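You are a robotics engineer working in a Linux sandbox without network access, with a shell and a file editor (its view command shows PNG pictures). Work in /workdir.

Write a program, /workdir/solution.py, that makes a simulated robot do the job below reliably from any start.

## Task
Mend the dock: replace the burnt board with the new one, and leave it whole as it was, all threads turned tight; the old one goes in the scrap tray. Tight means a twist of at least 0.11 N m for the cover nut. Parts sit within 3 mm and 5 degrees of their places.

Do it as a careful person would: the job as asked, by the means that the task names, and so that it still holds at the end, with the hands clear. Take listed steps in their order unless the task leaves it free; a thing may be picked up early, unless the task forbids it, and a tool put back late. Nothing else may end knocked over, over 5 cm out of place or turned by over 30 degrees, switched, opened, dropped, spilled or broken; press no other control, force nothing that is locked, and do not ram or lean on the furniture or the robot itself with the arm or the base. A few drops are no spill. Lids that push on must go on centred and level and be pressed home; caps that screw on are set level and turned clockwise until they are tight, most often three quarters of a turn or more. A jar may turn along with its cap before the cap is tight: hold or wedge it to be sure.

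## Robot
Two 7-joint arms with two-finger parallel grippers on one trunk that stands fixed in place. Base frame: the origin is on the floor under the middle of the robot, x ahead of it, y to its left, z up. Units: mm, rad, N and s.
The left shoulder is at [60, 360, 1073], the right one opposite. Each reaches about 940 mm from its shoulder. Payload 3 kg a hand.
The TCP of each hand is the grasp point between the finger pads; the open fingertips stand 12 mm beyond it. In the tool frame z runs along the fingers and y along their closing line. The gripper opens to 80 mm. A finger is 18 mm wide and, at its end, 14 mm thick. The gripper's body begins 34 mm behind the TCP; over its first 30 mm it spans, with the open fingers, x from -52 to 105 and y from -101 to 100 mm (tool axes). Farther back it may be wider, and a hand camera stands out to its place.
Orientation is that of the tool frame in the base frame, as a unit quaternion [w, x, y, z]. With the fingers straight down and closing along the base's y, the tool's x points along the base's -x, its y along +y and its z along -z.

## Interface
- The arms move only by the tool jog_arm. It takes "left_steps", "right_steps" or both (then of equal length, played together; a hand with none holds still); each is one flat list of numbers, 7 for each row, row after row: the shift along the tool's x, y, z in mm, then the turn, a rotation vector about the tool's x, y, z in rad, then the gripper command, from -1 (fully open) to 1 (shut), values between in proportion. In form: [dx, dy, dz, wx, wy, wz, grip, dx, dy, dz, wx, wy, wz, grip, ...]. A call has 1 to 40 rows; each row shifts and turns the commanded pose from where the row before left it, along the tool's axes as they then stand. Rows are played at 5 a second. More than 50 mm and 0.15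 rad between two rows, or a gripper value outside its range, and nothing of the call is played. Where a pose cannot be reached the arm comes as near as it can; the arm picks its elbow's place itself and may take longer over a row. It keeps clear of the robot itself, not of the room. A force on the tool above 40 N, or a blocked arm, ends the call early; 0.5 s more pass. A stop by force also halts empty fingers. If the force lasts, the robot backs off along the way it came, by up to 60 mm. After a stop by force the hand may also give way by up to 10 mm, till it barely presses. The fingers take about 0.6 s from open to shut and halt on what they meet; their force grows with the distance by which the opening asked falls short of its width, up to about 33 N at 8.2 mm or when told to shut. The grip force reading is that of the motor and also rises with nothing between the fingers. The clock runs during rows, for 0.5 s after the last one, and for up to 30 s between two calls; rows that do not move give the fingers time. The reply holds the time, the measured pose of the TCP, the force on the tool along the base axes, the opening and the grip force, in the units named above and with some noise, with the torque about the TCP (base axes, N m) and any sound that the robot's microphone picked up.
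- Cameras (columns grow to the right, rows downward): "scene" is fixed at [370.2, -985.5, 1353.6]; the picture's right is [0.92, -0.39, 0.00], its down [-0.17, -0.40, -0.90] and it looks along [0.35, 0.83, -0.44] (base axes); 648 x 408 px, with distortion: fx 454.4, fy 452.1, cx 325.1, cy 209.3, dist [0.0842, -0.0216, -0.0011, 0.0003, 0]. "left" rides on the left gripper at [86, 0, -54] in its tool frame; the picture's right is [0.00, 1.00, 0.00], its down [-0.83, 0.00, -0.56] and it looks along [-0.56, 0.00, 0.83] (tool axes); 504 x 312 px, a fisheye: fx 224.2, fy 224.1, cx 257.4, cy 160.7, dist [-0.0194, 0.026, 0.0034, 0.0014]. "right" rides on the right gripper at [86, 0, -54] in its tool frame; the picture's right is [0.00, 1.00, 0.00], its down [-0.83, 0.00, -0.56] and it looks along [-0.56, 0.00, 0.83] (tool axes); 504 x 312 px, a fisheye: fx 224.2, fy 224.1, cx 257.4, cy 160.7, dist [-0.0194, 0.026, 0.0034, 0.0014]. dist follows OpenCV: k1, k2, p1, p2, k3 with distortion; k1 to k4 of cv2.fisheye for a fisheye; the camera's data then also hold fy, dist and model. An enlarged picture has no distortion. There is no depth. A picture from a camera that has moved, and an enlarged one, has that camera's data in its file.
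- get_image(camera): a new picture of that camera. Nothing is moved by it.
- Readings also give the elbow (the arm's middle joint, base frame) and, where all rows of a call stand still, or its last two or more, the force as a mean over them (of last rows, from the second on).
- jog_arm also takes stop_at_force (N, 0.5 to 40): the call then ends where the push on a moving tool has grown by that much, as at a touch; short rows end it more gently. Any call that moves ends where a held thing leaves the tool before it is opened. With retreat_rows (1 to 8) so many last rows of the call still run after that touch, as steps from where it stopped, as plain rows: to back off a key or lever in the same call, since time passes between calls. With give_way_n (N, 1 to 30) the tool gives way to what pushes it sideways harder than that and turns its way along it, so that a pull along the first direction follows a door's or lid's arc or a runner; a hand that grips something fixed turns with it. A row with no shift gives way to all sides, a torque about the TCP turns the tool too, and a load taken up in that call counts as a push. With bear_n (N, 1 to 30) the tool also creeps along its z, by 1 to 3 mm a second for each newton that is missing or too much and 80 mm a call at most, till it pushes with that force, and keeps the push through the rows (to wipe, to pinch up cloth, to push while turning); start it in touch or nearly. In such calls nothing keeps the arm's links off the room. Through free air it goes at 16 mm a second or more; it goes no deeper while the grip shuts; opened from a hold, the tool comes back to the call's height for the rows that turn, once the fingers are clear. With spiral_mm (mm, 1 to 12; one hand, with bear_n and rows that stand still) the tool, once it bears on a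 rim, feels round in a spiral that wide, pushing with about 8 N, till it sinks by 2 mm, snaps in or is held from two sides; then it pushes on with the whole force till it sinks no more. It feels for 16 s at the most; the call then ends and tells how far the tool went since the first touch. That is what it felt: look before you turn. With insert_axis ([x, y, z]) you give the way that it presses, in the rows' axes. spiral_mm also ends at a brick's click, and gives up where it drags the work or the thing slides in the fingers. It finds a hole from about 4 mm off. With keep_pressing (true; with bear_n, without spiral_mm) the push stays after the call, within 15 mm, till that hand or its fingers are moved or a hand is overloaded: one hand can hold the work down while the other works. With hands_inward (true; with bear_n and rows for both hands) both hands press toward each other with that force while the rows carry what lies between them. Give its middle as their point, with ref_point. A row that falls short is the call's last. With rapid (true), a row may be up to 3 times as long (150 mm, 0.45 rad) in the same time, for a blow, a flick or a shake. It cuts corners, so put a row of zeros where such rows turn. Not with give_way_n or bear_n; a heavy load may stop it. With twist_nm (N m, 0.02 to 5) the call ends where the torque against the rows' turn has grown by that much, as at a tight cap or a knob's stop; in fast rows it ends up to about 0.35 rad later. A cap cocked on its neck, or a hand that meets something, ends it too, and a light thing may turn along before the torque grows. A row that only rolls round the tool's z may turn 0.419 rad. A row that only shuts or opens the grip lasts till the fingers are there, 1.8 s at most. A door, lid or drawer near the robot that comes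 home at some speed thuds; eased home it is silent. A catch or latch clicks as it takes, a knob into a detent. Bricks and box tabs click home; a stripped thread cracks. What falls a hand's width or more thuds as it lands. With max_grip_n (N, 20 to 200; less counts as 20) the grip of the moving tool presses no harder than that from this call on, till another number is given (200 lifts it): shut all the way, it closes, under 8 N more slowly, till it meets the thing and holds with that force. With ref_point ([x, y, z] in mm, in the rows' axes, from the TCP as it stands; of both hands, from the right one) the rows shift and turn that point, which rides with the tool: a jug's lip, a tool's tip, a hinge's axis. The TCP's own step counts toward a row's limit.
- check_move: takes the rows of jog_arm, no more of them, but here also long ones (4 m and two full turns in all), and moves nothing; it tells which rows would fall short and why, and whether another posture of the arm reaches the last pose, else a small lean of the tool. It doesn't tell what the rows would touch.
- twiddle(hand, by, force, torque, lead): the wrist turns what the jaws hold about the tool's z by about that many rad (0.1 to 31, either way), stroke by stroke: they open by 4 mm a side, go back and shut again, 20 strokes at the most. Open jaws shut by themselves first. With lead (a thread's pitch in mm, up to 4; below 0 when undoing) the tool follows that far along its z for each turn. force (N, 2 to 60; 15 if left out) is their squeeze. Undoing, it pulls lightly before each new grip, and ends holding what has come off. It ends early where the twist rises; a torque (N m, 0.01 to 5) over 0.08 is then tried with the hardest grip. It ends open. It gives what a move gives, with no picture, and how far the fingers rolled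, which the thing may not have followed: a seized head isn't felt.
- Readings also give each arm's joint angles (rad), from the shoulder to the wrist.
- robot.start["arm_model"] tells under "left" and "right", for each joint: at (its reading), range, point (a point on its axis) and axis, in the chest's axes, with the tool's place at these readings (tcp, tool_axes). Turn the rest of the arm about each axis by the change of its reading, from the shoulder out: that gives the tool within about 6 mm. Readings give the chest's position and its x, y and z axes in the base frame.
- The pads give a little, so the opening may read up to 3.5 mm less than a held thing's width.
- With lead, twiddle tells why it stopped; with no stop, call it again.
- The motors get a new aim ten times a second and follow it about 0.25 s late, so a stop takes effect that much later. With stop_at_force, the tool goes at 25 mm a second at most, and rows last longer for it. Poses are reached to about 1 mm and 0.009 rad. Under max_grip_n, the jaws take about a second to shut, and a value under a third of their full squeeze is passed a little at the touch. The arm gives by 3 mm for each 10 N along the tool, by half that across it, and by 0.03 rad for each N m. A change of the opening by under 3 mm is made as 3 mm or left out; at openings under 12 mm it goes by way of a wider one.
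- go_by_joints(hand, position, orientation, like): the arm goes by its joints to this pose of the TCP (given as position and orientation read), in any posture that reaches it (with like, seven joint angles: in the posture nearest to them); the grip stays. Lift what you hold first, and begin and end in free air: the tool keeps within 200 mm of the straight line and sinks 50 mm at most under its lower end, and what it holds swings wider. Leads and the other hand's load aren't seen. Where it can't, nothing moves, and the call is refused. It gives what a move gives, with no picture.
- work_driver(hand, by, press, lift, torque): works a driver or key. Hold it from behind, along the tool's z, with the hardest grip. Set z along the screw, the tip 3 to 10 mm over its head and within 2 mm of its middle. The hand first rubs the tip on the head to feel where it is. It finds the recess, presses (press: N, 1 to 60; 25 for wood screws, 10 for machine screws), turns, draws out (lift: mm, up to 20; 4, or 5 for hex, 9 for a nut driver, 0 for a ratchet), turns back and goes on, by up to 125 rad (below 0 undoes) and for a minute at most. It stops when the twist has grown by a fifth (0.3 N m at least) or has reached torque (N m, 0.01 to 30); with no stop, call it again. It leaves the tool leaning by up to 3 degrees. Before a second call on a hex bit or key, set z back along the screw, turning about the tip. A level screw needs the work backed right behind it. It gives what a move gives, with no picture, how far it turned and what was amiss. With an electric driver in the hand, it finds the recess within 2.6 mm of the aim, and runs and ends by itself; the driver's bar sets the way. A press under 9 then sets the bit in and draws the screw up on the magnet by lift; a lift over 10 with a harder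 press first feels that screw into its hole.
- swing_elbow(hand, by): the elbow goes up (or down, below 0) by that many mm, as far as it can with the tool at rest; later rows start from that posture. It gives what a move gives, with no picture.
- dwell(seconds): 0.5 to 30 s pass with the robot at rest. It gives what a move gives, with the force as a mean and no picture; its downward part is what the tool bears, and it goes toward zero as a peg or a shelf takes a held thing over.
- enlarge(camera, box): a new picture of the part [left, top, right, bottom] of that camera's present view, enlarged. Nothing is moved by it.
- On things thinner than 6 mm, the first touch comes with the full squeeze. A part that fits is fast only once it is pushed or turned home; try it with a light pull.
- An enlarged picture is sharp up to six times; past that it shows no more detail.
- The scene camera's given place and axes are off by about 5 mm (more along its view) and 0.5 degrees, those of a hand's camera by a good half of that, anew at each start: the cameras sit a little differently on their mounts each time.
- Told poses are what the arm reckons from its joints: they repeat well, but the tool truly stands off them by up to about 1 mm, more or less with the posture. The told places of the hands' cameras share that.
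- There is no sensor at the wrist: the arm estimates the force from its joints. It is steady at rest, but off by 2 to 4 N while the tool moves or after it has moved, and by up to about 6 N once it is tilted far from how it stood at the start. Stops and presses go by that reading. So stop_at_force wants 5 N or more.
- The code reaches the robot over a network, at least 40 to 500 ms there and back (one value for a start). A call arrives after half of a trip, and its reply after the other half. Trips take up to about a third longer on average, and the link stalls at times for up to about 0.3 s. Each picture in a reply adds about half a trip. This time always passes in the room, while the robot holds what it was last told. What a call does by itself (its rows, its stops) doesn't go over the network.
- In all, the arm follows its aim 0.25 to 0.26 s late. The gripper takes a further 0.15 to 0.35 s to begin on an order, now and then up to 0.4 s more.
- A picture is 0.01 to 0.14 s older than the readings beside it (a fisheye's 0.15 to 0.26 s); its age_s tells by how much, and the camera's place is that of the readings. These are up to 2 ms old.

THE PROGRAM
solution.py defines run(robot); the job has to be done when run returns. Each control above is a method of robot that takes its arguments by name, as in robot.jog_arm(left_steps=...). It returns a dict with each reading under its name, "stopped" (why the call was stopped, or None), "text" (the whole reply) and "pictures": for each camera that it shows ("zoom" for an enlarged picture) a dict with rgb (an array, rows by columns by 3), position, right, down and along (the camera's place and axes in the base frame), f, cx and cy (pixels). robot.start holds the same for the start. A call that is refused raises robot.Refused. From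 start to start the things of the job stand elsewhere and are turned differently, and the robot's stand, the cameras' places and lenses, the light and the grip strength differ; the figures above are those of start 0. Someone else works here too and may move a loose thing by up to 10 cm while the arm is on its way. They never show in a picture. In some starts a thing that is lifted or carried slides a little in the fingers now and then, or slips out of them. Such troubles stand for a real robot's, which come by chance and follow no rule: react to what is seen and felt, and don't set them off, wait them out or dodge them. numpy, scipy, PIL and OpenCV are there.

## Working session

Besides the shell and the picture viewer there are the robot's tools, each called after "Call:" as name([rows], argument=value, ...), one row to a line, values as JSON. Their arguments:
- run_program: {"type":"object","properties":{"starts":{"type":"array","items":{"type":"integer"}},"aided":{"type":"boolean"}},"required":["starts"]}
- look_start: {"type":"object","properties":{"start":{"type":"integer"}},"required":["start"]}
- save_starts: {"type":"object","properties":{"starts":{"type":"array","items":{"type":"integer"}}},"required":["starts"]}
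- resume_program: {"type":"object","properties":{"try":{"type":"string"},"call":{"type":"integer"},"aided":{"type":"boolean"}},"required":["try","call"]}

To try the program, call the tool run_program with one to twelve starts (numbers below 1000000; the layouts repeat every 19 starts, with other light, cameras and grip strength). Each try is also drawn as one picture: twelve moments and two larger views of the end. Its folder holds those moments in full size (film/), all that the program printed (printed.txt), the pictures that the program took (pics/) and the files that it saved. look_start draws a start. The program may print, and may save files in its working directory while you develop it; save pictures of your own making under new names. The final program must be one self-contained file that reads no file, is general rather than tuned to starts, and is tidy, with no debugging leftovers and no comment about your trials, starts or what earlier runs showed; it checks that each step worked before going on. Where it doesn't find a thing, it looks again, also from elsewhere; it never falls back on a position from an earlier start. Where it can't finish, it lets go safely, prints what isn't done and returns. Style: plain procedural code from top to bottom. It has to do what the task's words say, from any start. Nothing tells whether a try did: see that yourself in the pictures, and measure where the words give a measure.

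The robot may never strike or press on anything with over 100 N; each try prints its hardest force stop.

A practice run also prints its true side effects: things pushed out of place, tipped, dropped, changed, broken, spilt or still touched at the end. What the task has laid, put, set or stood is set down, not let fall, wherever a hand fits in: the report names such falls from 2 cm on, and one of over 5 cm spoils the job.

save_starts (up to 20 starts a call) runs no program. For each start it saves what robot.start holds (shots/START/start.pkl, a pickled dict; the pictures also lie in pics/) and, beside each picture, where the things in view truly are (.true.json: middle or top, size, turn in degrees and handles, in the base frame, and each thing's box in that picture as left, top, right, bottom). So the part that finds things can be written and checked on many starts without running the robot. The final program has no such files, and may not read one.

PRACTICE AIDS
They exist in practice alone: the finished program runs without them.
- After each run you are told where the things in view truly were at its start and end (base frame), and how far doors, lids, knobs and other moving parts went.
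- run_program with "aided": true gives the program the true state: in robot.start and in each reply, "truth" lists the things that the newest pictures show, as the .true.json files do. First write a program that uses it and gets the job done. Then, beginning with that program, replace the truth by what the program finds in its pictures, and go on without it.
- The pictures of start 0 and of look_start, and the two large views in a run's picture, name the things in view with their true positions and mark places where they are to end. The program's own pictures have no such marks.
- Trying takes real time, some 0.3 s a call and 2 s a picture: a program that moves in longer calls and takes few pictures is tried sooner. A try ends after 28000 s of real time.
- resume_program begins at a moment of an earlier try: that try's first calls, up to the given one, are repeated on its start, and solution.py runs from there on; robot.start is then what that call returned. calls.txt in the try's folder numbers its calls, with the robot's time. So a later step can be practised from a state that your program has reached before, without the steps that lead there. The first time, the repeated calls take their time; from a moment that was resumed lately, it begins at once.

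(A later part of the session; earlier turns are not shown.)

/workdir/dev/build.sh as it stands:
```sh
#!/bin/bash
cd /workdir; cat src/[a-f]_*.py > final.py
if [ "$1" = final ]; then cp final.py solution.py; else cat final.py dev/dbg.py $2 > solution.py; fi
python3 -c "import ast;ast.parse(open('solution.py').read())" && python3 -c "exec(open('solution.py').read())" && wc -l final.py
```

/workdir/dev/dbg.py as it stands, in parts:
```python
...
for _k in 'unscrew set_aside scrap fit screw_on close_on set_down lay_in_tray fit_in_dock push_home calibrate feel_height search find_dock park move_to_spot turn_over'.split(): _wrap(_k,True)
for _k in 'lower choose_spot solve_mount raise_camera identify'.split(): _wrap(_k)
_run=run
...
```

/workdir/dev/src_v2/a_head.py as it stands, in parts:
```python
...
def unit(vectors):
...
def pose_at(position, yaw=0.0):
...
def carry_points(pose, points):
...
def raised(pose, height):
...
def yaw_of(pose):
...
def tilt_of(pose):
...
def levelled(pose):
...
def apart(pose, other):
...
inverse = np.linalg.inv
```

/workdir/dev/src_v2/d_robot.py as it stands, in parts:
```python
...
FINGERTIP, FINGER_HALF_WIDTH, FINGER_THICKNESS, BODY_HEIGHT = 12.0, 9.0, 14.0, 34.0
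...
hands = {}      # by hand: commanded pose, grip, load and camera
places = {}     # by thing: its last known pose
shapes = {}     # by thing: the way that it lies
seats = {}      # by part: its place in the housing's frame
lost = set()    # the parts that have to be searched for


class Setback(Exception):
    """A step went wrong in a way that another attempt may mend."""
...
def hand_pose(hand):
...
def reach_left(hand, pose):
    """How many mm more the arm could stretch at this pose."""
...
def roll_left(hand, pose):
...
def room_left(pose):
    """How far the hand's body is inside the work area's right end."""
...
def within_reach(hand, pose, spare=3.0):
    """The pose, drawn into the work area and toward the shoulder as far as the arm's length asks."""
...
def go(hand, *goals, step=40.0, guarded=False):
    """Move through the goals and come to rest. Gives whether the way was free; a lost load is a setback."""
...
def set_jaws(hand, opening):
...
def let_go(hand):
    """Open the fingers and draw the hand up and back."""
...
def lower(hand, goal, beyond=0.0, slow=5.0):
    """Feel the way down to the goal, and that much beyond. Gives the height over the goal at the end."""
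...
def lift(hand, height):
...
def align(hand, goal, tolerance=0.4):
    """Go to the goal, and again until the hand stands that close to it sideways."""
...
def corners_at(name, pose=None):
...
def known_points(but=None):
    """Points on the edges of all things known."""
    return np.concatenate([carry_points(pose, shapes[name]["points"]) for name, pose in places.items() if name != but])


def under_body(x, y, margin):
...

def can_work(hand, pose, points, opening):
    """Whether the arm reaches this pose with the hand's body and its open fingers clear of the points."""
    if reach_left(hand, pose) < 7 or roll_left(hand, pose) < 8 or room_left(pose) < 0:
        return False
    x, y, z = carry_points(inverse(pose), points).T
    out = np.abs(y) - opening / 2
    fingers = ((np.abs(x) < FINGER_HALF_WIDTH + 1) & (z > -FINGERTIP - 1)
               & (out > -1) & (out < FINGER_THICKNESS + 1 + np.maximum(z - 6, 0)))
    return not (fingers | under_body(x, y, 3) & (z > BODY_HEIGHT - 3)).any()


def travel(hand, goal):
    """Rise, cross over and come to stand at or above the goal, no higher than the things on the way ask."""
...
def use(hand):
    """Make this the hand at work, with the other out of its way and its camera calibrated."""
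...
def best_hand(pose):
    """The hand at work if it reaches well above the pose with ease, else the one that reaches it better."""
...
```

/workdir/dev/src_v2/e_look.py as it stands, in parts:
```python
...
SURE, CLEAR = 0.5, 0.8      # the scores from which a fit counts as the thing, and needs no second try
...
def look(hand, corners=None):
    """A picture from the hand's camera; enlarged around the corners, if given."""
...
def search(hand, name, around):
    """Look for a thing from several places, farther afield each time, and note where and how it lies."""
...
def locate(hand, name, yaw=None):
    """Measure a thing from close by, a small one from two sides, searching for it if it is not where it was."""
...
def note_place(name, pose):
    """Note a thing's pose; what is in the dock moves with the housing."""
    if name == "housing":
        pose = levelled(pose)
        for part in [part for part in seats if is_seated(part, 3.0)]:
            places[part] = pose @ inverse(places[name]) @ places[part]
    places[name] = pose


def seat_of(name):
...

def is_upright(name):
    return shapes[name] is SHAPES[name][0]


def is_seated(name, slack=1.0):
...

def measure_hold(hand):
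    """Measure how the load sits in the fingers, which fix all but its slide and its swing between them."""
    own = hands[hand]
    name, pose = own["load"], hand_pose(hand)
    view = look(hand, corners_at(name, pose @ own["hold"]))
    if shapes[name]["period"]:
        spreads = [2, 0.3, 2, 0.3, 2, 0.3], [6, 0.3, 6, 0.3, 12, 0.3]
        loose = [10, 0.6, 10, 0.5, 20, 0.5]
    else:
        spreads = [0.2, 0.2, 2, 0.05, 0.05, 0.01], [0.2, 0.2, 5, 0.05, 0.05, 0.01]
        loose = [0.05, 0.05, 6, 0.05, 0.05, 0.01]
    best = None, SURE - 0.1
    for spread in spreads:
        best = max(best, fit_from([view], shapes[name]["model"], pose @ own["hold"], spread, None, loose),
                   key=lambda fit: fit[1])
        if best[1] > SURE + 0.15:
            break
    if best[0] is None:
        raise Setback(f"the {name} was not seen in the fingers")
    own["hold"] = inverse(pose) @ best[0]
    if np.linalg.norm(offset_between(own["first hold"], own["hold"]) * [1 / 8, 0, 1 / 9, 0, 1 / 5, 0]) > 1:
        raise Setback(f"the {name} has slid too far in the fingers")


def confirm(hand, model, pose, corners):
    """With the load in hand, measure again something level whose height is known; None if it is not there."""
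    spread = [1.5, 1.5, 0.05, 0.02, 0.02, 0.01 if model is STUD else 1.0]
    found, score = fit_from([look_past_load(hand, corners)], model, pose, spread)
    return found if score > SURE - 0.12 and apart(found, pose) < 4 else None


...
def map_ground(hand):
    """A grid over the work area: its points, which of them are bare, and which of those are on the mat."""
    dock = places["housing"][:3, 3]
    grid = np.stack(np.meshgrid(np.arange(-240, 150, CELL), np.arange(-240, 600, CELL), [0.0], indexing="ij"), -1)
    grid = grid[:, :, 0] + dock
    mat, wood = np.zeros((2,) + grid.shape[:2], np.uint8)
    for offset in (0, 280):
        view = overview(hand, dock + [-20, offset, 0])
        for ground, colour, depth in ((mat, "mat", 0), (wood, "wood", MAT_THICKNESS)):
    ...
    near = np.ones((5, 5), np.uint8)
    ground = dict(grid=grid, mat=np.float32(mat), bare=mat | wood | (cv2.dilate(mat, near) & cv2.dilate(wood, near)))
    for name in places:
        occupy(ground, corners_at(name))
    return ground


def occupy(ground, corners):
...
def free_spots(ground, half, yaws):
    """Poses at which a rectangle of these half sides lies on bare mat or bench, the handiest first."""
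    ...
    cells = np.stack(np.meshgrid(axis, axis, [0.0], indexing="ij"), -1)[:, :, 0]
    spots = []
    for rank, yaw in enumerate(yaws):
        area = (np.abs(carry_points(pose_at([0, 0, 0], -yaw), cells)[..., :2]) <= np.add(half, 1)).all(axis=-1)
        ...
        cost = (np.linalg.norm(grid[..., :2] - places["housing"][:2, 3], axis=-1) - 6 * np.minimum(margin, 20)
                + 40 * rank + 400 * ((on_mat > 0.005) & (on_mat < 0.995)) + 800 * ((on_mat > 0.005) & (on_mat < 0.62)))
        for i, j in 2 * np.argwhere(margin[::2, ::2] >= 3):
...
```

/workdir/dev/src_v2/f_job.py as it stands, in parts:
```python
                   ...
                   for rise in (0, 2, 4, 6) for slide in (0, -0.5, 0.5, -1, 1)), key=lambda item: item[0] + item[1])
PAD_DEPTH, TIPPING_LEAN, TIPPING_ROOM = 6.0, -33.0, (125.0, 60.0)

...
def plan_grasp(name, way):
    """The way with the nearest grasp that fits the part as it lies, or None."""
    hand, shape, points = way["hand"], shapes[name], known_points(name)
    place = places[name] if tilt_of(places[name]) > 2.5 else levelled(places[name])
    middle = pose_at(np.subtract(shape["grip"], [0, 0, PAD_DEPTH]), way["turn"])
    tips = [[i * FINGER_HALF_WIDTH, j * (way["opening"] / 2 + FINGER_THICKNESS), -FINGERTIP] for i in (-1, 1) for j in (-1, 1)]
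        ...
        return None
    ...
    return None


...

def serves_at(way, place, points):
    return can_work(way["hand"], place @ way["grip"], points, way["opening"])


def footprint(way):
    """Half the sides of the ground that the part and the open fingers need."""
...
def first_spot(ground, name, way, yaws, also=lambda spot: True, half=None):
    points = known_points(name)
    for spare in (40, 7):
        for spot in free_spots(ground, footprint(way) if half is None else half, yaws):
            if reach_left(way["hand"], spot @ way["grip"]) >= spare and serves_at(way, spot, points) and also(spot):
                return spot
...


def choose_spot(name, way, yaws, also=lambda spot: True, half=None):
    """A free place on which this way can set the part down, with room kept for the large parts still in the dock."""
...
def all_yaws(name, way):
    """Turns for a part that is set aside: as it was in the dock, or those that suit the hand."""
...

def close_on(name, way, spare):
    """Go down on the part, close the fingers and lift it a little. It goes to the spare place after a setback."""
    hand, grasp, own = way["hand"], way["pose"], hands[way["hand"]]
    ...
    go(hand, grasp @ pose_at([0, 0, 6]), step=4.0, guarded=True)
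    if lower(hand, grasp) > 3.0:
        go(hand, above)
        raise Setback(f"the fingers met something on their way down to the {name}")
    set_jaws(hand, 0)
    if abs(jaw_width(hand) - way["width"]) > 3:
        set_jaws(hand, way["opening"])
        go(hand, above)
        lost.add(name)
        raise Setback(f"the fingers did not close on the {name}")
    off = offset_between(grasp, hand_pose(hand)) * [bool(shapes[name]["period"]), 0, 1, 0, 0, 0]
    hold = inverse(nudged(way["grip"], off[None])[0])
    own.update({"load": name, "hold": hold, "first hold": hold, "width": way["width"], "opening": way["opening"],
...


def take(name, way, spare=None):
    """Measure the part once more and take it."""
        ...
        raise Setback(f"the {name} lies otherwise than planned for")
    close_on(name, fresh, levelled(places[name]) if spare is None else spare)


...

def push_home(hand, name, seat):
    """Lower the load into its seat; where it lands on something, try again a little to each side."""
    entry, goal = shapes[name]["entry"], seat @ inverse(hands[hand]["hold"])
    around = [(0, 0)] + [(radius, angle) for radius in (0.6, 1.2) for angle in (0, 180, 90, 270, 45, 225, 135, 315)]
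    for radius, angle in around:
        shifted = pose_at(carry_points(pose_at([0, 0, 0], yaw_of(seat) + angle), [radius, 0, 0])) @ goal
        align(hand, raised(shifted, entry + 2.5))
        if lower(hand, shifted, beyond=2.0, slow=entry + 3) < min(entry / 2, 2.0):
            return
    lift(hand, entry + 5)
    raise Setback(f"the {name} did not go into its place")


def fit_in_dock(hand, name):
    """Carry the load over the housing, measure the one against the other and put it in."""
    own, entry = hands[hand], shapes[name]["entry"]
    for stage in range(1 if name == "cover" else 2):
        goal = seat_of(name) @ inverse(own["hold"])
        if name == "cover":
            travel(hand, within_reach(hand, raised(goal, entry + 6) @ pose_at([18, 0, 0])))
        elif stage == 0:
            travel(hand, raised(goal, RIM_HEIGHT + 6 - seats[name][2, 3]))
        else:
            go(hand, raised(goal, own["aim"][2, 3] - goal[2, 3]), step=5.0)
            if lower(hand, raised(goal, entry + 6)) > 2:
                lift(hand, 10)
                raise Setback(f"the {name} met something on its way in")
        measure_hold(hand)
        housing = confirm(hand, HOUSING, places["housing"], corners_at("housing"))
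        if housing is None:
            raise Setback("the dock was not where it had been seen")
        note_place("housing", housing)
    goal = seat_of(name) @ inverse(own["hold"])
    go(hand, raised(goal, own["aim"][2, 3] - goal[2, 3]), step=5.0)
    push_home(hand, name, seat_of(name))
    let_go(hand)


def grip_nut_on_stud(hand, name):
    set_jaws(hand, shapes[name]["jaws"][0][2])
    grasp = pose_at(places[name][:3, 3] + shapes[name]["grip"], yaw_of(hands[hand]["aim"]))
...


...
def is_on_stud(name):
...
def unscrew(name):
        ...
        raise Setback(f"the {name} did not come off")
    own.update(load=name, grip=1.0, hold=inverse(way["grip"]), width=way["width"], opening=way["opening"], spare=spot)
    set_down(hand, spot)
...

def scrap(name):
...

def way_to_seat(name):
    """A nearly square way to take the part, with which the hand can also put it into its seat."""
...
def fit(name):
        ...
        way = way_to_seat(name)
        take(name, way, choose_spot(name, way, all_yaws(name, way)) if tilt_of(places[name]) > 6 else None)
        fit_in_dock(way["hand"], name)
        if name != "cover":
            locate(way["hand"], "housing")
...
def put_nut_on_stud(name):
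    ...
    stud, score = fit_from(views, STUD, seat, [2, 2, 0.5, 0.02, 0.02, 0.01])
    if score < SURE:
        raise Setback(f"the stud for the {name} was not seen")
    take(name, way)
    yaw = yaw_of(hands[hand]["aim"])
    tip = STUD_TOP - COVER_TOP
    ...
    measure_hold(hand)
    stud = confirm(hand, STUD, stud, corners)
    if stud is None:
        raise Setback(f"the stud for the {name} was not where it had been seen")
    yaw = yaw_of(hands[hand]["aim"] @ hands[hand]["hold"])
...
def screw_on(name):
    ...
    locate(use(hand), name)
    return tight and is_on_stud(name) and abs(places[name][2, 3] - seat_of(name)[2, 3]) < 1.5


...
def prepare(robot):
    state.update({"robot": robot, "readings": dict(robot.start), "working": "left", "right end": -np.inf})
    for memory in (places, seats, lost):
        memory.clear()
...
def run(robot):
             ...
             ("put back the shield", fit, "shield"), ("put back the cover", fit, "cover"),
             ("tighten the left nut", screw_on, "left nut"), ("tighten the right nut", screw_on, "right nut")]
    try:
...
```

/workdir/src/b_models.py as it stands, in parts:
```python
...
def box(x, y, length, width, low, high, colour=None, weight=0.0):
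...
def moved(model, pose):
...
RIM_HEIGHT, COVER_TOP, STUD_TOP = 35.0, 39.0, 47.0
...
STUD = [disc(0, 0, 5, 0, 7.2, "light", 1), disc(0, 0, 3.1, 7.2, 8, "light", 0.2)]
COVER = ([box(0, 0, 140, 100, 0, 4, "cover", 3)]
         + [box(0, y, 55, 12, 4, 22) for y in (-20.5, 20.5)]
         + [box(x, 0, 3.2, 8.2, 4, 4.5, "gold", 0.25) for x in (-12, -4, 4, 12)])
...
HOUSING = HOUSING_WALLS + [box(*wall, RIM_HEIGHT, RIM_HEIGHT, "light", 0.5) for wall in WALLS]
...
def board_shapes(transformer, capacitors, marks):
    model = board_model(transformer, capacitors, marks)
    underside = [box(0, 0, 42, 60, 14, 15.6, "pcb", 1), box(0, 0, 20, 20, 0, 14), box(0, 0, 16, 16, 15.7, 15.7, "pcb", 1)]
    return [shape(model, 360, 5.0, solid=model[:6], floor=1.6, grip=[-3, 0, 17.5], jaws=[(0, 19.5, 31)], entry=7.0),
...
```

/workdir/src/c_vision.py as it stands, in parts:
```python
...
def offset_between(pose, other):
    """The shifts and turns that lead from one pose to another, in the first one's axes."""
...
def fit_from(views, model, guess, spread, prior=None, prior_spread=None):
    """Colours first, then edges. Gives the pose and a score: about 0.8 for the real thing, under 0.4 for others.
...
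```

```bash
cd /workdir; cat > dev/ed.py <<'E'
def sub(f,a,b,n=1):
    f={'a':'src/a_head.py','b':'src/b_models.py','c':'src/c_vision.py','d':'src/d_robot.py','e':'src/e_look.py','f':'src/f_job.py'}.get(f,f)
    s=open(f).read();assert s.count(a)>=1,(f,a)
    assert n==0 or s.count(a)==1,('many',f,a)
    open(f,'w').write(s.replace(a,b))
E
python3 - <<'E'
exec(open('dev/ed.py').read())
sub('b','box(0, 0, 16, 16, 15.7, 15.7, "pcb", 1)]','box(0, 0, 16, 16, 15.7, 15.7, "pcb", 2)]')
# obstacles
sub('d','''lost = set()    # the parts that have to be searched for
''','''lost = set()    # the parts that have to be searched for
ledges = {}     # points on what else the fingers may meet: the mat's edge, and by part what they met beside it
''')
sub('d','''    return np.concatenate([carry_points(pose, shapes[name]["points"]) for name, pose in places.items() if name != but])
''','''    return np.concatenate([carry_points(pose, shapes[name]["points"]) for name, pose in places.items() if name != but]
                          + list(ledges.values()))
''')
sub('d','''def can_work(hand, pose, points, opening):
''','''def can_work(hand, pose, points, opening, spare=0.0):
''')
sub('d','''    if reach_left(hand, pose) < 7 or roll_left(hand, pose) < 8 or room_left(pose) < 0:
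        return False''','''    if reach_left(hand, pose) < 7 + spare or roll_left(hand, pose) < 8 + spare or room_left(pose) < spare:
        return False''')
sub('d','under_body(x, y, 3) & (z > BODY_HEIGHT - 3)','under_body(x, y, 3 + spare) & (z > BODY_HEIGHT - 3)')
sub('e','''        for part in [part for part in seats if is_seated(part, 3.0)]:
            places[part] = pose @ inverse(places[name]) @ places[part]
''','''        for part in [part for part in seats if is_seated(part, 3.0)]:
            places[part] = pose @ inverse(places[name]) @ places[part]
    if name in ledges and apart(pose, places[name]) > 2:
        del ledges[name]
''')
sub('e','''    for name in places:
        occupy(ground, corners_at(name))
    return ground''','''    ledges["mat"] = grid[(mat & cv2.dilate(wood, near)) > 0] - [0, 0, 2]
    for name in places:
        occupy(ground, corners_at(name))
    return ground''')
sub('e','''    spots = []
    for rank, yaw in enumerate(yaws):''','''    from_edge = grid[..., 0] - grid[ground["bare"].argmax(axis=0), 0, 0]
    spots = []
    for rank, yaw in enumerate(yaws):''')
sub('e','''                + 40 * rank + 400''','''                + 3 * np.maximum(60 - from_edge, 0) + 40 * rank
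                + 400''')
sub('f','''def serves_at(way, place, points):
    return can_work(way["hand"], place @ way["grip"], points, way["opening"])''','''def serves_at(way, place, points, spare=0.0):
    return can_work(way["hand"], place @ way["grip"], points, way["opening"], spare)''')
sub('f','''    for spare in (40, 7):
        for spot in free_spots(ground, footprint(way) if half is None else half, yaws):
            if reach_left(way["hand"], spot @ way["grip"]) >= spare and serves_at(way, spot, points) and also(spot):''','''    for reach, spare in ((40, 7), (7, 0)):
        for spot in free_spots(ground, footprint(way) if half is None else half, yaws):
            if reach_left(way["hand"], spot @ way["grip"]) >= reach and serves_at(way, spot, points, spare) and also(spot):''')
sub('f','''    if lower(hand, grasp) > 3.0:
        go(hand, above)
        raise Setback(f"the fingers met something on their way down to the {name}")
    set_jaws(hand, 0)''','''    if lower(hand, grasp) > 3.0:
        tips = [[x, side * (way["opening"] / 2 + y), -FINGERTIP] for x in (-8, 0, 8) for y in (5, 13) for side in (-1, 1)]
        ledges[name] = np.r_[ledges.get(name, np.zeros((0, 3))), carry_points(hand_pose(hand), tips)]
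        go(hand, above)
        raise Setback(f"the fingers met something on their way down to the {name}")
    own["bias"] = close_range_bias(hand, name) if measured else np.eye(4)
    set_jaws(hand, 0)''')
sub('f','''def close_on(name, way, spare):
    """Go down on the part, close the fingers and lift it a little. It goes to the spare place after a setback."""''','''def close_on(name, way, spare, measured=False):
    """Go down on the part, close the fingers and lift it a little.

    spare: where it goes after a setback; measured: whether its hold is going to be measured.
    """''')
sub('f','''    off = offset_between(grasp, hand_pose(hand)) * [bool(shapes[name]["period"]), 0, 1, 0, 0, 0]
''','''    off = offset_between(grasp, hand_pose(hand)) * ([1, 0, 1, 0, 1, 0] if shapes[name]["period"] else [0, 0, 1, 0, 0, 0])
''')
sub('f','''def take(name, way, spare=None):''','''def take(name, way, spare=None, measured=False):''')
sub('f','''    close_on(name, fresh, levelled(places[name]) if spare is None else spare)''','''    close_on(name, fresh, levelled(places[name]) if spare is None else spare, measured)''')
sub('e','''def measure_hold(hand):
    """Measure how the load sits in the fingers, which fix all but its slide and its swing between them."""
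    own = hands[hand]
    name, pose = own["load"], hand_pose(hand)
    view = look(hand, corners_at(name, pose @ own["hold"]))
    if shapes[name]["period"]:
        spreads = [2, 0.3, 2, 0.3, 2, 0.3], [6, 0.3, 6, 0.3, 12, 0.3]
        loose = [10, 0.6, 10, 0.5, 20, 0.5]
    else:
        spreads = [0.2, 0.2, 2, 0.05, 0.05, 0.01], [0.2, 0.2, 5, 0.05, 0.05, 0.01]
        loose = [0.05, 0.05, 6, 0.05, 0.05, 0.01]
    best = None, SURE - 0.1
    for spread in spreads:
        best = max(best, fit_from([view], shapes[name]["model"], pose @ own["hold"], spread, None, loose),
                   key=lambda fit: fit[1])
        if best[1] > SURE + 0.15:
            break
    if best[0] is None:
        raise Setback(f"the {name} was not seen in the fingers")
    own["hold"] = inverse(pose) @ best[0]
    if np.linalg.norm(offset_between(own["first hold"], own["hold"]) * [1 / 8, 0, 1 / 9, 0, 1 / 5, 0]) > 1:
        raise Setback(f"the {name} has slid too far in the fingers")
''','''def fit_between_fingers(hand, name, guess):
    """The pose of a part between the fingers, which fix all but its slide and its swing; None if it is not seen."""
    view = look(hand, corners_at(name, guess))
    if shapes[name]["period"]:
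        spreads = [2, 0.3, 2, 0.3, 2, 0.3], [6, 0.3, 6, 0.3, 12, 0.3]
        loose = [10, 0.6, 10, 0.5, 20, 0.5]
    else:
        spreads = [0.2, 0.2, 2, 0.05, 0.05, 0.01], [0.2, 0.2, 5, 0.05, 0.05, 0.01]
        loose = [0.05, 0.05, 6, 0.05, 0.05, 0.01]
    best = None, SURE - 0.1
    for spread in spreads:
        best = max(best, fit_from([view], shapes[name]["model"], guess, spread, None, loose), key=lambda fit: fit[1])
        if best[1] > CLEAR - 0.1:
            break
    return best[0]


def close_range_bias(hand, name):
    """With the open fingers around a part: the step from where it lies to where it seems to lie from so near."""
    place = resting_pose(name)
    seen = fit_between_fingers(hand, name, place)
    return inverse(place) @ seen if seen is not None and apart(seen, place) < 2.5 else np.eye(4)


def measure_hold(hand):
    """Measure how the load sits in the fingers."""
    own = hands[hand]
    name, pose = own["load"], hand_pose(hand)
    seen = fit_between_fingers(hand, name, pose @ own["hold"] @ own["bias"])
    if seen is None:
        raise Setback(f"the {name} was not seen in the fingers")
    own["hold"] = inverse(pose) @ seen @ inverse(own["bias"])
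    if np.linalg.norm(offset_between(own["first hold"], own["hold"]) * [1 / 10, 0, 1 / 12, 0, 1 / 8, 0]) > 1:
        raise Setback(f"the {name} has slid too far in the fingers")
''')
sub('e','''def is_upright(name):''','''def resting_pose(name):
    return places[name] if tilt_of(places[name]) > 2.5 else levelled(places[name])


def is_upright(name):''')
sub('f','''    hand, shape, points = way["hand"], shapes[name], known_points(name)
    place = places[name] if tilt_of(places[name]) > 2.5 else levelled(places[name])
''','''    hand, shape, place, points = way["hand"], shapes[name], resting_pose(name), known_points(name)
''')
s=open('src/f_job.py').read()
a=s.index('def push_home');b=s.index('def grip_nut_on_stud')
s=s[:a]+'''def push_home(hand, name, seat):
    """Lower the load into its seat. Where it lands on something, try a little aside, away from an end that rose."""
    own, entry = hands[hand], shapes[name]["entry"]
    shifts = [np.array(shift) for shift in SHIFTS]
    while shifts:
        shift = shifts.pop(0)
        goal = seat @ pose_at([*shift, 0]) @ inverse(own["hold"])
        align(hand, raised(goal, entry + 2.5))
        if lower(hand, goal, beyond=2.0, slow=entry + 3) < 1.5:
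            return
        lift(hand, goal[2, 3] + entry + 7 - own["aim"][2, 3])
        before = own["hold"]
        measure_hold(hand)
        about_x, about_y = offset_between(before, own["hold"])[3:5]
        if np.hypot(about_x, about_y) > 1.5:
            shifts = [other for other in shifts if (other - shift) @ unit(np.array([about_y, -about_x])) > 0.3]
    raise Setback(f"the {name} did not go into its place")


def fit_in_dock(hand, name):
    """Carry the load over the housing, make sure of both, and put the one into the other."""
    own, entry, seat = hands[hand], shapes[name]["entry"], seat_of(name)
    goal = seat @ inverse(own["hold"])
    if name == "cover":
        travel(hand, within_reach(hand, raised(goal, entry + 6) @ pose_at([18, 0, 0])))
    else:
        travel(hand, raised(goal, RIM_HEIGHT + 6 - seats[name][2, 3]))
    measure_hold(hand)
    housing = confirm(hand, HOUSING, places["housing"], corners_at("housing"))
    if housing is None or apart(housing, places["housing"]) > 1.8:
        raise Setback("the dock was not where it had been seen")
    goal = seat @ inverse(own["hold"])
    go(hand, raised(goal, max(own["aim"][2, 3] - goal[2, 3], entry + 6)), step=5.0)
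    if name != "cover":
        if lower(hand, raised(goal, entry + 7)) > 2:
            lift(hand, 10)
            raise Setback(f"the {name} met something on its way in")
        measure_hold(hand)
    push_home(hand, name, seat)
    let_go(hand)


'''+s[b:]
open('src/f_job.py','w').write(s)
sub('f','''PAD_DEPTH, TIPPING_LEAN''','''SHIFTS = [(0, 0), (-0.7, 0), (0.7, 0), (0, 0.6), (0, -0.6), (-1.4, 0), (1.4, 0), (-0.7, 0.6), (0.7, -0.6), (-0.7, -0.6),
          (0.7, 0.6), (0, 1.2), (0, -1.2)]
PAD_DEPTH, TIPPING_LEAN''')
sub('f','''        take(name, way, choose_spot(name, way, all_yaws(name, way)) if tilt_of(places[name]) > 6 else None)
        fit_in_dock(way["hand"], name)
''','''        spare = choose_spot(name, way, all_yaws(name, way)) if tilt_of(places[name]) > 6 else None
        locate(way["hand"], "housing", yaw_of(seat_of(name) @ way["grip"]))
        take(name, way, spare, measured=True)
        fit_in_dock(way["hand"], name)
''')
sub('f','''    take(name, way)
    yaw = yaw_of''','''    take(name, way, measured=True)
    yaw = yaw_of''')
sub('f','''    own.update(load=name, grip=1.0, hold=inverse(way["grip"]),''','''    own.update(load=name, grip=1.0, hold=inverse(way["grip"]),''')
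sub('f','''def way_to_seat(name):''','''def check_scrap(name):
    hand = use(best_hand(places["tray"]))
    search(hand, "tray", places["tray"][:3, 3])
    locate(hand, name)
    return scrap(name)


def way_to_seat(name):''')
sub('f','''("tighten the right nut", screw_on, "right nut")]''','''("tighten the right nut", screw_on, "right nut"),
             ("check the scrap tray", check_scrap, "burnt board")]''')
sub('f','for memory in (places, seats, lost):','for memory in (places, seats, lost, ledges):')
sub('dev/dbg.py',"'lower choose_spot solve_mount raise_camera identify'","'lower choose_spot solve_mount raise_camera identify close_range_bias'")
E
dev/build.sh; dev/lg.sh 017_start3 930 | cut -c1-140 | head -70
```

```text
1729 final.py
 930.4    fit v74 cover 745.0 137.8 894.4 y-85.6 t0.6 s0.98
 938.3    fit v75+76 stud 739.8 193.2 898.1 y-85.3 t0.0 s0.94
 947.6    fit v77+78 left nut 661.5 136.6 859.0 y-0.1 t0.0 s0.92
 947.6  > close_on left nut {left turn0 op30 odd0.75 tilt3} [661.5 136.6 859.0 y-0.1 t0.0] c293
 957.5   lower left [661.2 136.6 872.5 y-0.1 t3.0] -> 0.13
 964.8    fit v79 left nut 747.6 193.0 921.0 y-0.1 t3.1 s0.90
 964.8  hold -0.3 0.0 12.7 y0.0 t3.0 change [ 0.01 -0.02  0.98 -0.    0.    0.  ]
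 964.8    fit v80 stud 739.5 193.2 898.1 y-85.3 t0.0 s0.95
 964.8  > push_home left left nut [739.5 193.2 903.1 y-0.1 t0.0] c303
 967.7   align 1 [ 0.34 -0.16  0.19]
 970.1   lower left [739.2 193.3 915.8 y-0.1 t3.0] -> -0.09
1034.3  twiddle 31 None 19.722 739.1 193.6 913.3 y129.2 t4.0 28.3
1095.0  twiddle 31 None 15.708 739.1 194.0 911.5 y129.3 t3.4 26.3
1120.2  twiddle 31 the twist at the wrist rose to the torque asked for 2.601 738.5 194.3 911.2 y-161.6 t3.5 26.3
1127.3    fit v81 cover 744.5 137.7 893.9 y-85.0 t0.6 s0.97
1134.4    fit v82+83 left nut 739.3 194.2 898.4 y-84.8 t0.0 s0.90
1134.4 screw_on -> True
1134.4 > screw_on right nut c316
1138.9    fit v84 cover 744.8 138.0 894.2 y-85.1 t0.6 s0.98
1146.3    fit v85+86 stud 748.9 82.8 898.0 y-84.8 t0.0 s0.94
1155.6    fit v87+88 left nut 659.3 76.3 859.3 y0.2 t0.0 s0.91
1155.6  > close_on right nut {left turn0 op30 odd0.0 tilt0} [659.3 76.3 859.3 y0.2 t0.0] c326
1164.5   lower left [659.3 76.3 872.8 y0.2 t0.0] -> -0.13
1171.7    fit v89 left nut 756.3 83.5 912.8 y0.3 t0.1 s0.89
1171.7  hold -0.0 0.0 12.8 y-0.0 t0.0 change [ 0.02 -0.04  0.62  0.01  0.01  0.  ]
1171.7    fit v90 stud 748.8 82.8 898.0 y-84.8 t0.0 s0.54
1171.7  > push_home left right nut [748.8 82.8 903.0 y0.3 t0.0] c335
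1174.2   align 1 [ 0.21 -0.15 -0.54]
1176.5   lower left [748.8 82.9 915.7 y0.3 t0.0] -> 0.16
1240.4  twiddle 31 None 19.722 749.4 82.1 914.4 y129.9 t0.7 27.2
1300.7  twiddle 31 None 15.708 749.3 82.1 912.7 y129.7 t1.2 26.3
1326.1  twiddle 31 the twist at the wrist rose to the torque asked for 2.601 749.0 81.7 912.1 y-166.6 t0.8 26.3
1333.4    fit v91 cover 744.5 136.8 894.3 y-85.2 t0.6 s0.96
1340.4    fit v92+93 left nut 748.6 81.5 898.2 y-85.0 t0.0 s0.89
1340.4 screw_on -> True
The dock is mended.
1340.4 > park left c348
```

```bash
cd /workdir; export OMP_NUM_THREADS=1; python3 dev/sv.py /tmp/m/a.png 017_start3:90,80,85,86 017_start1:85,112
```

```text
(no output)
```

View /tmp/m/a.png

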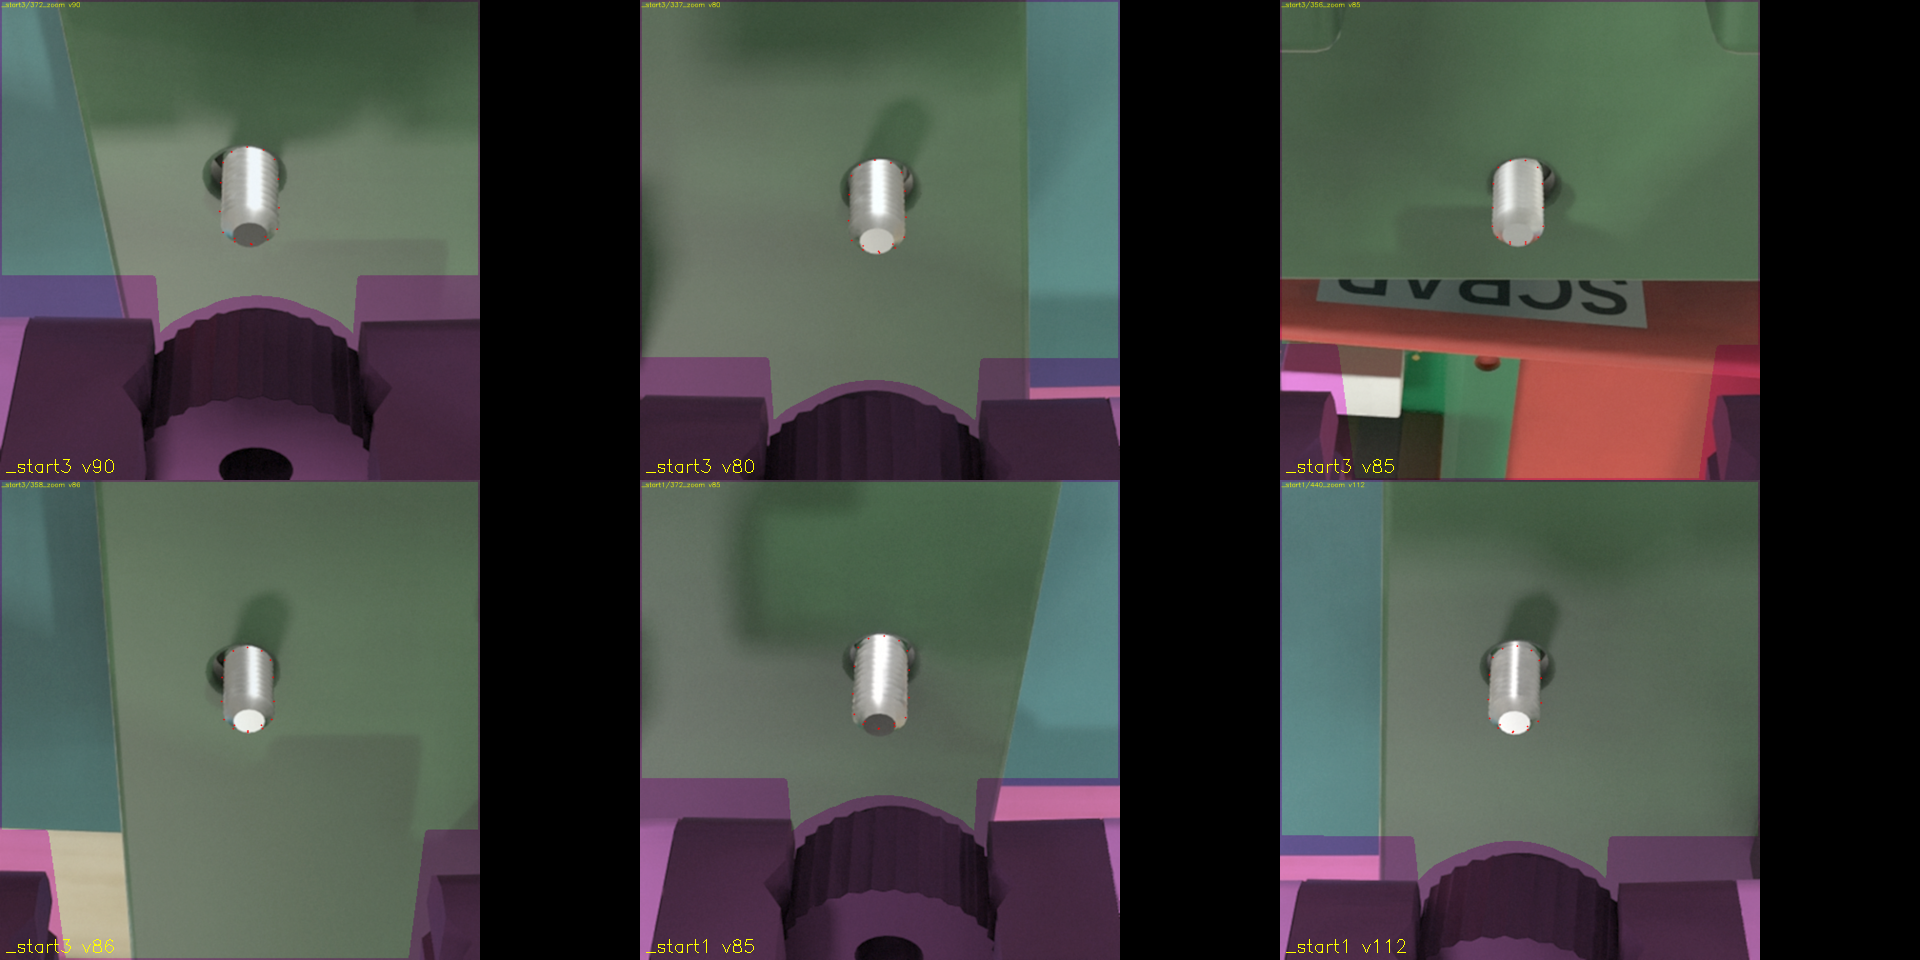

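```bash
cd /workdir; python3 - <<'E'
exec(open('dev/ed.py').read())
sub('f','''    if score < SURE:
        raise Setback(f"the stud for the {name} was not seen")
    take''','''    stud = stud if score >= SURE else seat
    take''')
sub('f','''    stud = confirm(hand, STUD, stud, corners)
    if stud is None:
        raise Setback''','''    if not (is_still_there(hand, STUD, stud, corners) or is_still_there(hand, COVER, places["cover"], corners_at("cover"))):
        raise Setback''')
sub('f','''    housing = confirm(hand, HOUSING, places["housing"], corners_at("housing"))
    if housing is None or apart(housing, places["housing"]) > 1.8:
''','''    if not is_still_there(hand, HOUSING, places["housing"], corners_at("housing")):
''')
sub('e','''def confirm(hand, model, pose, corners):
    """With the load in hand, measure again something level whose height is known; None if it is not there."""''','''def is_still_there(hand, model, pose, corners):
    """With the load in hand, check that something level has not moved."""''')
sub('e','''    return found if score > SURE - 0.12 and apart(found, pose) < 4 else None''','''    return score > SURE - 0.12 and apart(found, pose) < 1.8''')
sub('f','''    return tight and is_on_stud(name) and abs(places[name][2, 3] - seat_of(name)[2, 3]) < 1.5
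''','''    if is_on_stud(name) and places[name][2, 3] > seat_of(name)[2, 3] + 1.5:
        unscrew(name)
    return tight and is_on_stud(name)
''')
E
dev/build.sh
```

```text
1728 final.py
```

Call:
run_program(starts=[15,0,6,7,11,2])

```text
start 15: the program ran to its end; ended at 1011 s after 277 calls; force stops 0; side effects: none; picture: runs/018_start15/film.png
truly, at the start (base frame, mm): dock housing middle [778.0, -34.0, 881.0], turned -92.0 degrees; new board middle [702.0, 139.0, 866.0], turned 100.0 degrees; dock cover middle [778.0, -34.0, 904.0], turned -92.0 degrees; cover nut middle [779.0, 22.0, 902.0], turned -92.0 degrees; cover nut middle [776.0, -90.0, 902.0], turned -92.0 degrees; scrap tray top [750.0, -223.0, 862.0], turned -91.0 degrees; foam pad middle [755.0, 105.0, 862.0], turned -91.0 degrees; scrap tray middle [750.0, -223.0, 870.0], turned -91.0 degrees; dock leaflet middle [717.0, -526.0, 983.0], turned -89.0 degrees; repair mat middle [752.0, -55.0, 854.0], turned -91.0 degrees; printed spacer block middle [920.0, 200.0, 857.0], turned -85.0 degrees; needle file middle [881.0, -41.0, 855.0], turned -90.0 degrees; cover glass middle [920.0, 360.0, 851.0], turned -94.0 degrees
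truly, at the end (base frame, mm): dock housing middle [777.0, -32.0, 881.0], turned -91.0 degrees; new board middle [777.0, -32.0, 876.0], turned -91.0 degrees; shield can middle [777.0, -32.0, 876.0], turned -91.0 degrees; dock cover middle [644.0, -115.0, 867.0], turned -91.0 degrees; cover nut middle [688.0, -34.0, 863.0], turned -12.0 degrees; cover nut middle [687.0, 27.0, 863.0], turned 87.0 degrees; burnt board middle [754.0, -227.0, 870.0], turned 82.0 degrees; scrap tray top [750.0, -223.0, 862.0], turned -91.0 degrees; dock leaflet middle [717.0, -526.0, 983.0], turned -89.0 degrees
truly, parts that move: tilde key switch slides from 0 (shut) to 0 (open) mm: -0 at the start, -0 to -0 on the way, -0 at the end; quote key switch slides from 0 (shut) to 0 (open) mm: -0 at the start, -0 to -0 on the way, -0 at the end; escape key switch slides from 0 (shut) to 0 (open) mm: -0 at the start, -0 to -0 on the way, -0 at the end; tab key switch slides from 0 (shut) to 0 (open) mm: -0 at the start, -0 to -0 on the way, -0 at the end; function key switch slides from 0 (shut) to 0 (open) mm: -0 at the start, -0 to -0 on the way, -0 at the end; shift key switch slides from 0 (shut) to 0 (open) mm: -0 at the start, -0 to -0 on the way, -0 at the end; one key switch slides from 0 (shut) to 0 (open) mm: -0 at the start, -0 to -0 on the way, -0 at the end; menu key switch slides from 0 (shut) to 0 (open) mm: -0 at the start, -0 to -0 on the way, -0 at the end
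Stopped: there is no free place for the cover. Not done: put back the cover; tighten the left nut; tighten the right nut; check the scrap tray.
real 1322

start 0: the program ran to its end; ended at 1421 s after 352 calls; force stops 0; side effects: none; picture: runs/018_start0/film.png
truly, at the start (base frame, mm): dock housing middle [756.0, 119.0, 881.0], turned -96.0 degrees; new board middle [849.0, 306.0, 866.0], turned 170.0 degrees; dock cover middle [756.0, 119.0, 904.0], turned -96.0 degrees; cover nut middle [762.0, 175.0, 902.0], turned -96.0 degrees; cover nut middle [749.0, 64.0, 902.0], turned -96.0 degrees; scrap tray top [764.0, -65.0, 862.0], turned -91.0 degrees; foam pad middle [767.0, 263.0, 862.0], turned -91.0 degrees; scrap tray middle [764.0, -65.0, 870.0], turned -91.0 degrees; repair mat middle [765.0, 103.0, 854.0], turned -91.0 degrees; dock leaflet middle [783.0, -472.0, 983.0], turned -88.0 degrees
truly, at the end (base frame, mm): dock housing middle [753.0, 119.0, 881.0], turned -98.0 degrees; new board middle [753.0, 119.0, 876.0], turned -98.0 degrees; shield can middle [752.0, 119.0, 876.0], turned -99.0 degrees; dock cover middle [752.0, 119.0, 904.0], turned -98.0 degrees; cover nut middle [761.0, 174.0, 902.0], turned 175.0 degrees; cover nut middle [745.0, 63.0, 902.0], turned -141.0 degrees; burnt board middle [772.0, -67.0, 870.0], turned 94.0 degrees; scrap tray top [764.0, -65.0, 862.0], turned -91.0 degrees; dock leaflet middle [783.0, -472.0, 983.0], turned -88.0 degrees
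truly, parts that move: escape key switch slides from 0 (shut) to 0 (open) mm: -0 at the start, -0 to -0 on the way, -0 at the end; tilde key switch slides from 0 (shut) to 0 (open) mm: -0 at the start, -0 to -0 on the way, -0 at the end; rewind key switch slides from 0 (shut) to 0 (open) mm: -0 at the start, -0 to -0 on the way, -0 at the end; tab key switch slides from 0 (shut) to 0 (open) mm: -0 at the start, -0 to -0 on the way, -0 at the end; quote key switch slides from 0 (shut) to 0 (open) mm: -0 at the start, -0 to -0 on the way, -0 at the end; menu key switch slides from 0 (shut) to 0 (open) mm: -0 at the start, -0 to -0 on the way, -0 at the end; one key switch slides from 0 (shut) to 0 (open) mm: -0 at the start, -0 to -0 on the way, -0 at the end; up key switch slides from 0 (shut) to 0 (open) mm: -0 at the start, -0 to -0 on the way, -0 at the end
The dock is mended.
real 1950

start 6: the program ran to its end; ended at 1593 s after 408 calls; force stops 0; side effects: none; picture: runs/018_start6/film.png
truly, at the start (base frame, mm): dock housing middle [674.0, 34.0, 881.0], turned -93.0 degrees; new board middle [774.0, -8.0, 864.0], turned -166.0 degrees; dock cover middle [674.0, 34.0, 904.0], turned -93.0 degrees; cover nut middle [677.0, 90.0, 902.0], turned -93.0 degrees; cover nut middle [671.0, -22.0, 902.0], turned -93.0 degrees; scrap tray top [720.0, -134.0, 862.0], turned 61.0 degrees; scrap tray middle [720.0, -134.0, 870.0], turned 61.0 degrees; foam pad middle [689.0, 162.0, 862.0], turned -94.0 degrees; repair mat middle [676.0, 2.0, 854.0], turned -94.0 degrees; dock leaflet middle [681.0, -497.0, 983.0], turned -89.0 degrees
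truly, at the end (base frame, mm): dock housing middle [673.0, 36.0, 881.0], turned -93.0 degrees; new board middle [673.0, 35.0, 876.0], turned -93.0 degrees; shield can middle [673.0, 36.0, 876.0], turned -93.0 degrees; dock cover middle [673.0, 35.0, 904.0], turned -93.0 degrees; cover nut middle [676.0, 91.0, 902.0], turned 174.0 degrees; cover nut middle [670.0, -20.0, 902.0], turned -139.0 degrees; burnt board middle [721.0, -131.0, 870.0], turned 105.0 degrees; scrap tray top [720.0, -134.0, 862.0], turned 61.0 degrees; dock leaflet middle [681.0, -497.0, 983.0], turned -89.0 degrees
truly, parts that move: escape key switch slides from 0 (shut) to 0 (open) mm: -0 at the start, -0 to -0 on the way, -0 at the end; tilde key switch slides from 0 (shut) to 0 (open) mm: -0 at the start, -0 to -0 on the way, -0 at the end; tab key switch slides from 0 (shut) to 0 (open) mm: -0 at the start, -0 to -0 on the way, -0 at the end; quote key switch slides from 0 (shut) to 0 (open) mm: -0 at the start, -0 to -0 on the way, -0 at the end; rewind key switch slides from 0 (shut) to 0 (open) mm: -0 at the start, -0 to -0 on the way, -0 at the end; shift key switch slides from 0 (shut) to 0 (open) mm: -0 at the start, -0 to -0 on the way, -0 at the end; function key switch slides from 0 (shut) to 0 (open) mm: -0 at the start, -0 to -0 on the way, -0 at the end; a key switch slides from 0 (shut) to 0 (open) mm: -0 at the start, -0 to -0 on the way, -0 at the end
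The dock is mended.
real 2177

start 7: the program ran to its end; ended at 559 s after 104 calls; force stops 0; side effects: none; picture: runs/018_start7/film.png
truly, at the start (base frame, mm): dock housing middle [727.0, -22.0, 881.0], turned -89.0 degrees; new board middle [645.0, 121.0, 866.0], turned 22.0 degrees; dock cover middle [727.0, -22.0, 904.0], turned -89.0 degrees; cover nut middle [726.0, 34.0, 902.0], turned -89.0 degrees; cover nut middle [728.0, -78.0, 902.0], turned -89.0 degrees; scrap tray top [744.0, -171.0, 862.0], turned -86.0 degrees; foam pad middle [722.0, 156.0, 862.0], turned -86.0 degrees; scrap tray middle [744.0, -171.0, 870.0], turned -86.0 degrees; dock leaflet middle [732.0, -499.0, 983.0], turned -94.0 degrees
truly, at the end (base frame, mm): dock housing middle [726.0, -21.0, 881.0], turned -89.0 degrees; new board middle [645.0, 121.0, 866.0], turned 22.0 degrees; dock cover middle [726.0, -21.0, 904.0], turned -90.0 degrees; cover nut middle [775.0, 153.0, 863.0], turned -101.0 degrees; cover nut middle [612.0, -21.0, 855.0], turned 80.0 degrees; scrap tray top [744.0, -171.0, 862.0], turned -86.0 degrees; dock leaflet middle [732.0, -499.0, 983.0], turned -94.0 degrees
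truly, parts that move: function key switch slides from 0 (shut) to 0 (open) mm: -0 at the start, -0 to -0 on the way, -0 at the end; quote key switch slides from 0 (shut) to 0 (open) mm: -0 at the start, -0 to -0 on the way, -0 at the end; shift key switch slides from 0 (shut) to 0 (open) mm: -0 at the start, -0 to -0 on the way, -0 at the end; tilde key switch slides from 0 (shut) to 0 (open) mm: -0 at the start, -0 to -0 on the way, -0 at the end; tab key switch slides from 0 (shut) to 0 (open) mm: -0 at the start, -0 to -0 on the way, -0 at the end; escape key switch slides from 0 (shut) to 0 (open) mm: -0 at the start, -0 to -0 on the way, -0 at the end
Stopped: there is no free place for the cover. Not done: lift off the cover; lift off the shield; scrap the burnt board; fit the new board; put back the shield; put back the cover; tighten the left nut; tighten the right nut; check the scrap tray.
real 766

start 11: the program ran to its end; ended at 568 s after 106 calls; force stops 0; side effects: none; picture: runs/018_start11/film.png
truly, at the start (base frame, mm): dock housing middle [691.0, -71.0, 881.0], turned -97.0 degrees; new board middle [724.0, 120.0, 872.0], turned -27.0 degrees; dock cover middle [691.0, -71.0, 904.0], turned -97.0 degrees; cover nut middle [698.0, -16.0, 902.0], turned -97.0 degrees; cover nut middle [685.0, -127.0, 902.0], turned -97.0 degrees; scrap tray top [666.0, -231.0, 862.0], turned -95.0 degrees; dock leaflet middle [697.0, -538.0, 983.0], turned -91.0 degrees; foam pad middle [696.0, 96.0, 862.0], turned -95.0 degrees; scrap tray middle [666.0, -231.0, 870.0], turned -95.0 degrees; repair mat middle [681.0, -63.0, 854.0], turned -95.0 degrees; needle file middle [831.0, -41.0, 855.0], turned -90.0 degrees; printed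 spacer block middle [870.0, 200.0, 857.0], turned -85.0 degrees; keyboard circuit board middle [896.0, -27.0, 857.0], turned -88.0 degrees; cover glass middle [870.0, 360.0, 851.0], turned -94.0 degrees
truly, at the end (base frame, mm): dock housing middle [690.0, -70.0, 881.0], turned -97.0 degrees; new board middle [725.0, 119.0, 872.0], turned -26.0 degrees; dock cover middle [690.0, -70.0, 904.0], turned -97.0 degrees; cover nut middle [630.0, 72.0, 863.0], turned -94.0 degrees; cover nut middle [594.0, -149.0, 863.0], turned 87.0 degrees; scrap tray top [666.0, -230.0, 862.0], turned -95.0 degrees; dock leaflet middle [697.0, -538.0, 983.0], turned -91.0 degrees
truly, parts that move: function key switch slides from 0 (shut) to 0 (open) mm: -0 at the start, -0 to -0 on the way, -0 at the end; quote key switch slides from 0 (shut) to 0 (open) mm: -0 at the start, -0 to -0 on the way, -0 at the end; shift key switch slides from 0 (shut) to 0 (open) mm: -0 at the start, -0 to -0 on the way, -0 at the end; tilde key switch slides from 0 (shut) to 0 (open) mm: -0 at the start, -0 to -0 on the way, -0 at the end; tab key switch slides from 0 (shut) to 0 (open) mm: -0 at the start, -0 to -0 on the way, -0 at the end; escape key switch slides from 0 (shut) to 0 (open) mm: -0 at the start, -0 to -0 on the way, -0 at the end; control key switch slides from 0 (shut) to 0 (open) mm: -0 at the start, -0 to -0 on the way, -0 at the end; rewind key switch slides from 0 (shut) to 0 (open) mm: -0 at the start, -0 to -0 on the way, -0 at the end
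Stopped: there is no free place for the cover. Not done: lift off the cover; lift off the shield; scrap the burnt board; fit the new board; put back the shield; put back the cover; tighten the left nut; tighten the right nut; check the scrap tray.
real 867

start 2: the program ran to its end; ended at 1492 s after 387 calls; force stops 0; side effects: none; picture: runs/018_start2/film.png
truly, at the start (base frame, mm): dock housing middle [640.0, -55.0, 881.0], turned -97.0 degrees; new board middle [698.0, 86.0, 866.0], turned -105.0 degrees; dock cover middle [640.0, -55.0, 904.0], turned -97.0 degrees; cover nut middle [647.0, 1.0, 902.0], turned -97.0 degrees; cover nut middle [634.0, -110.0, 902.0], turned -97.0 degrees; scrap tray top [626.0, -210.0, 862.0], turned -95.0 degrees; scrap tray middle [626.0, -210.0, 870.0], turned -95.0 degrees; foam pad middle [654.0, 117.0, 862.0], turned -95.0 degrees; dock leaflet middle [634.0, -588.0, 983.0], turned -94.0 degrees; repair mat middle [640.0, -43.0, 854.0], turned -95.0 degrees; printed spacer block middle [820.0, 200.0, 857.0], turned -85.0 degrees; needle file middle [781.0, -41.0, 855.0], turned -90.0 degrees; cover glass middle [820.0, 360.0, 851.0], turned -94.0 degrees
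truly, at the end (base frame, mm): dock housing middle [639.0, -54.0, 881.0], turned -97.0 degrees; dock cover middle [639.0, -53.0, 904.0], turned -97.0 degrees; cover nut middle [646.0, 2.0, 902.0], turned -148.0 degrees; cover nut middle [632.0, -109.0, 902.0], turned -180.0 degrees; burnt board middle [614.0, -201.0, 870.0], turned -95.0 degrees; scrap tray top [626.0, -210.0, 862.0], turned -95.0 degrees; dock leaflet middle [634.0, -588.0, 983.0], turned -94.0 degrees
truly, parts that move: quote key switch slides from 0 (shut) to 0 (open) mm: -0 at the start, -0 to -0 on the way, -0 at the end; tilde key switch slides from 0 (shut) to 0 (open) mm: -0 at the start, -0 to -0 on the way, -0 at the end; function key switch slides from 0 (shut) to 0 (open) mm: -0 at the start, -0 to -0 on the way, -0 at the end; tab key switch slides from 0 (shut) to 0 (open) mm: -0 at the start, -0 to -0 on the way, -0 at the end; escape key switch slides from 0 (shut) to 0 (open) mm: -0 at the start, -0 to -0 on the way, -0 at the end; shift key switch slides from 0 (shut) to 0 (open) mm: -0 at the start, -0 to -0 on the way, -0 at the end; one key switch slides from 0 (shut) to 0 (open) mm: -0 at the start, -0 to -0 on the way, -0 at the end; rewind key switch slides from 0 (shut) to 0 (open) mm: -0 at the start, -0 to -0 on the way, -0 at the end
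Setback: the shield slipped out of the fingers.
The dock is mended.
real 1933
```

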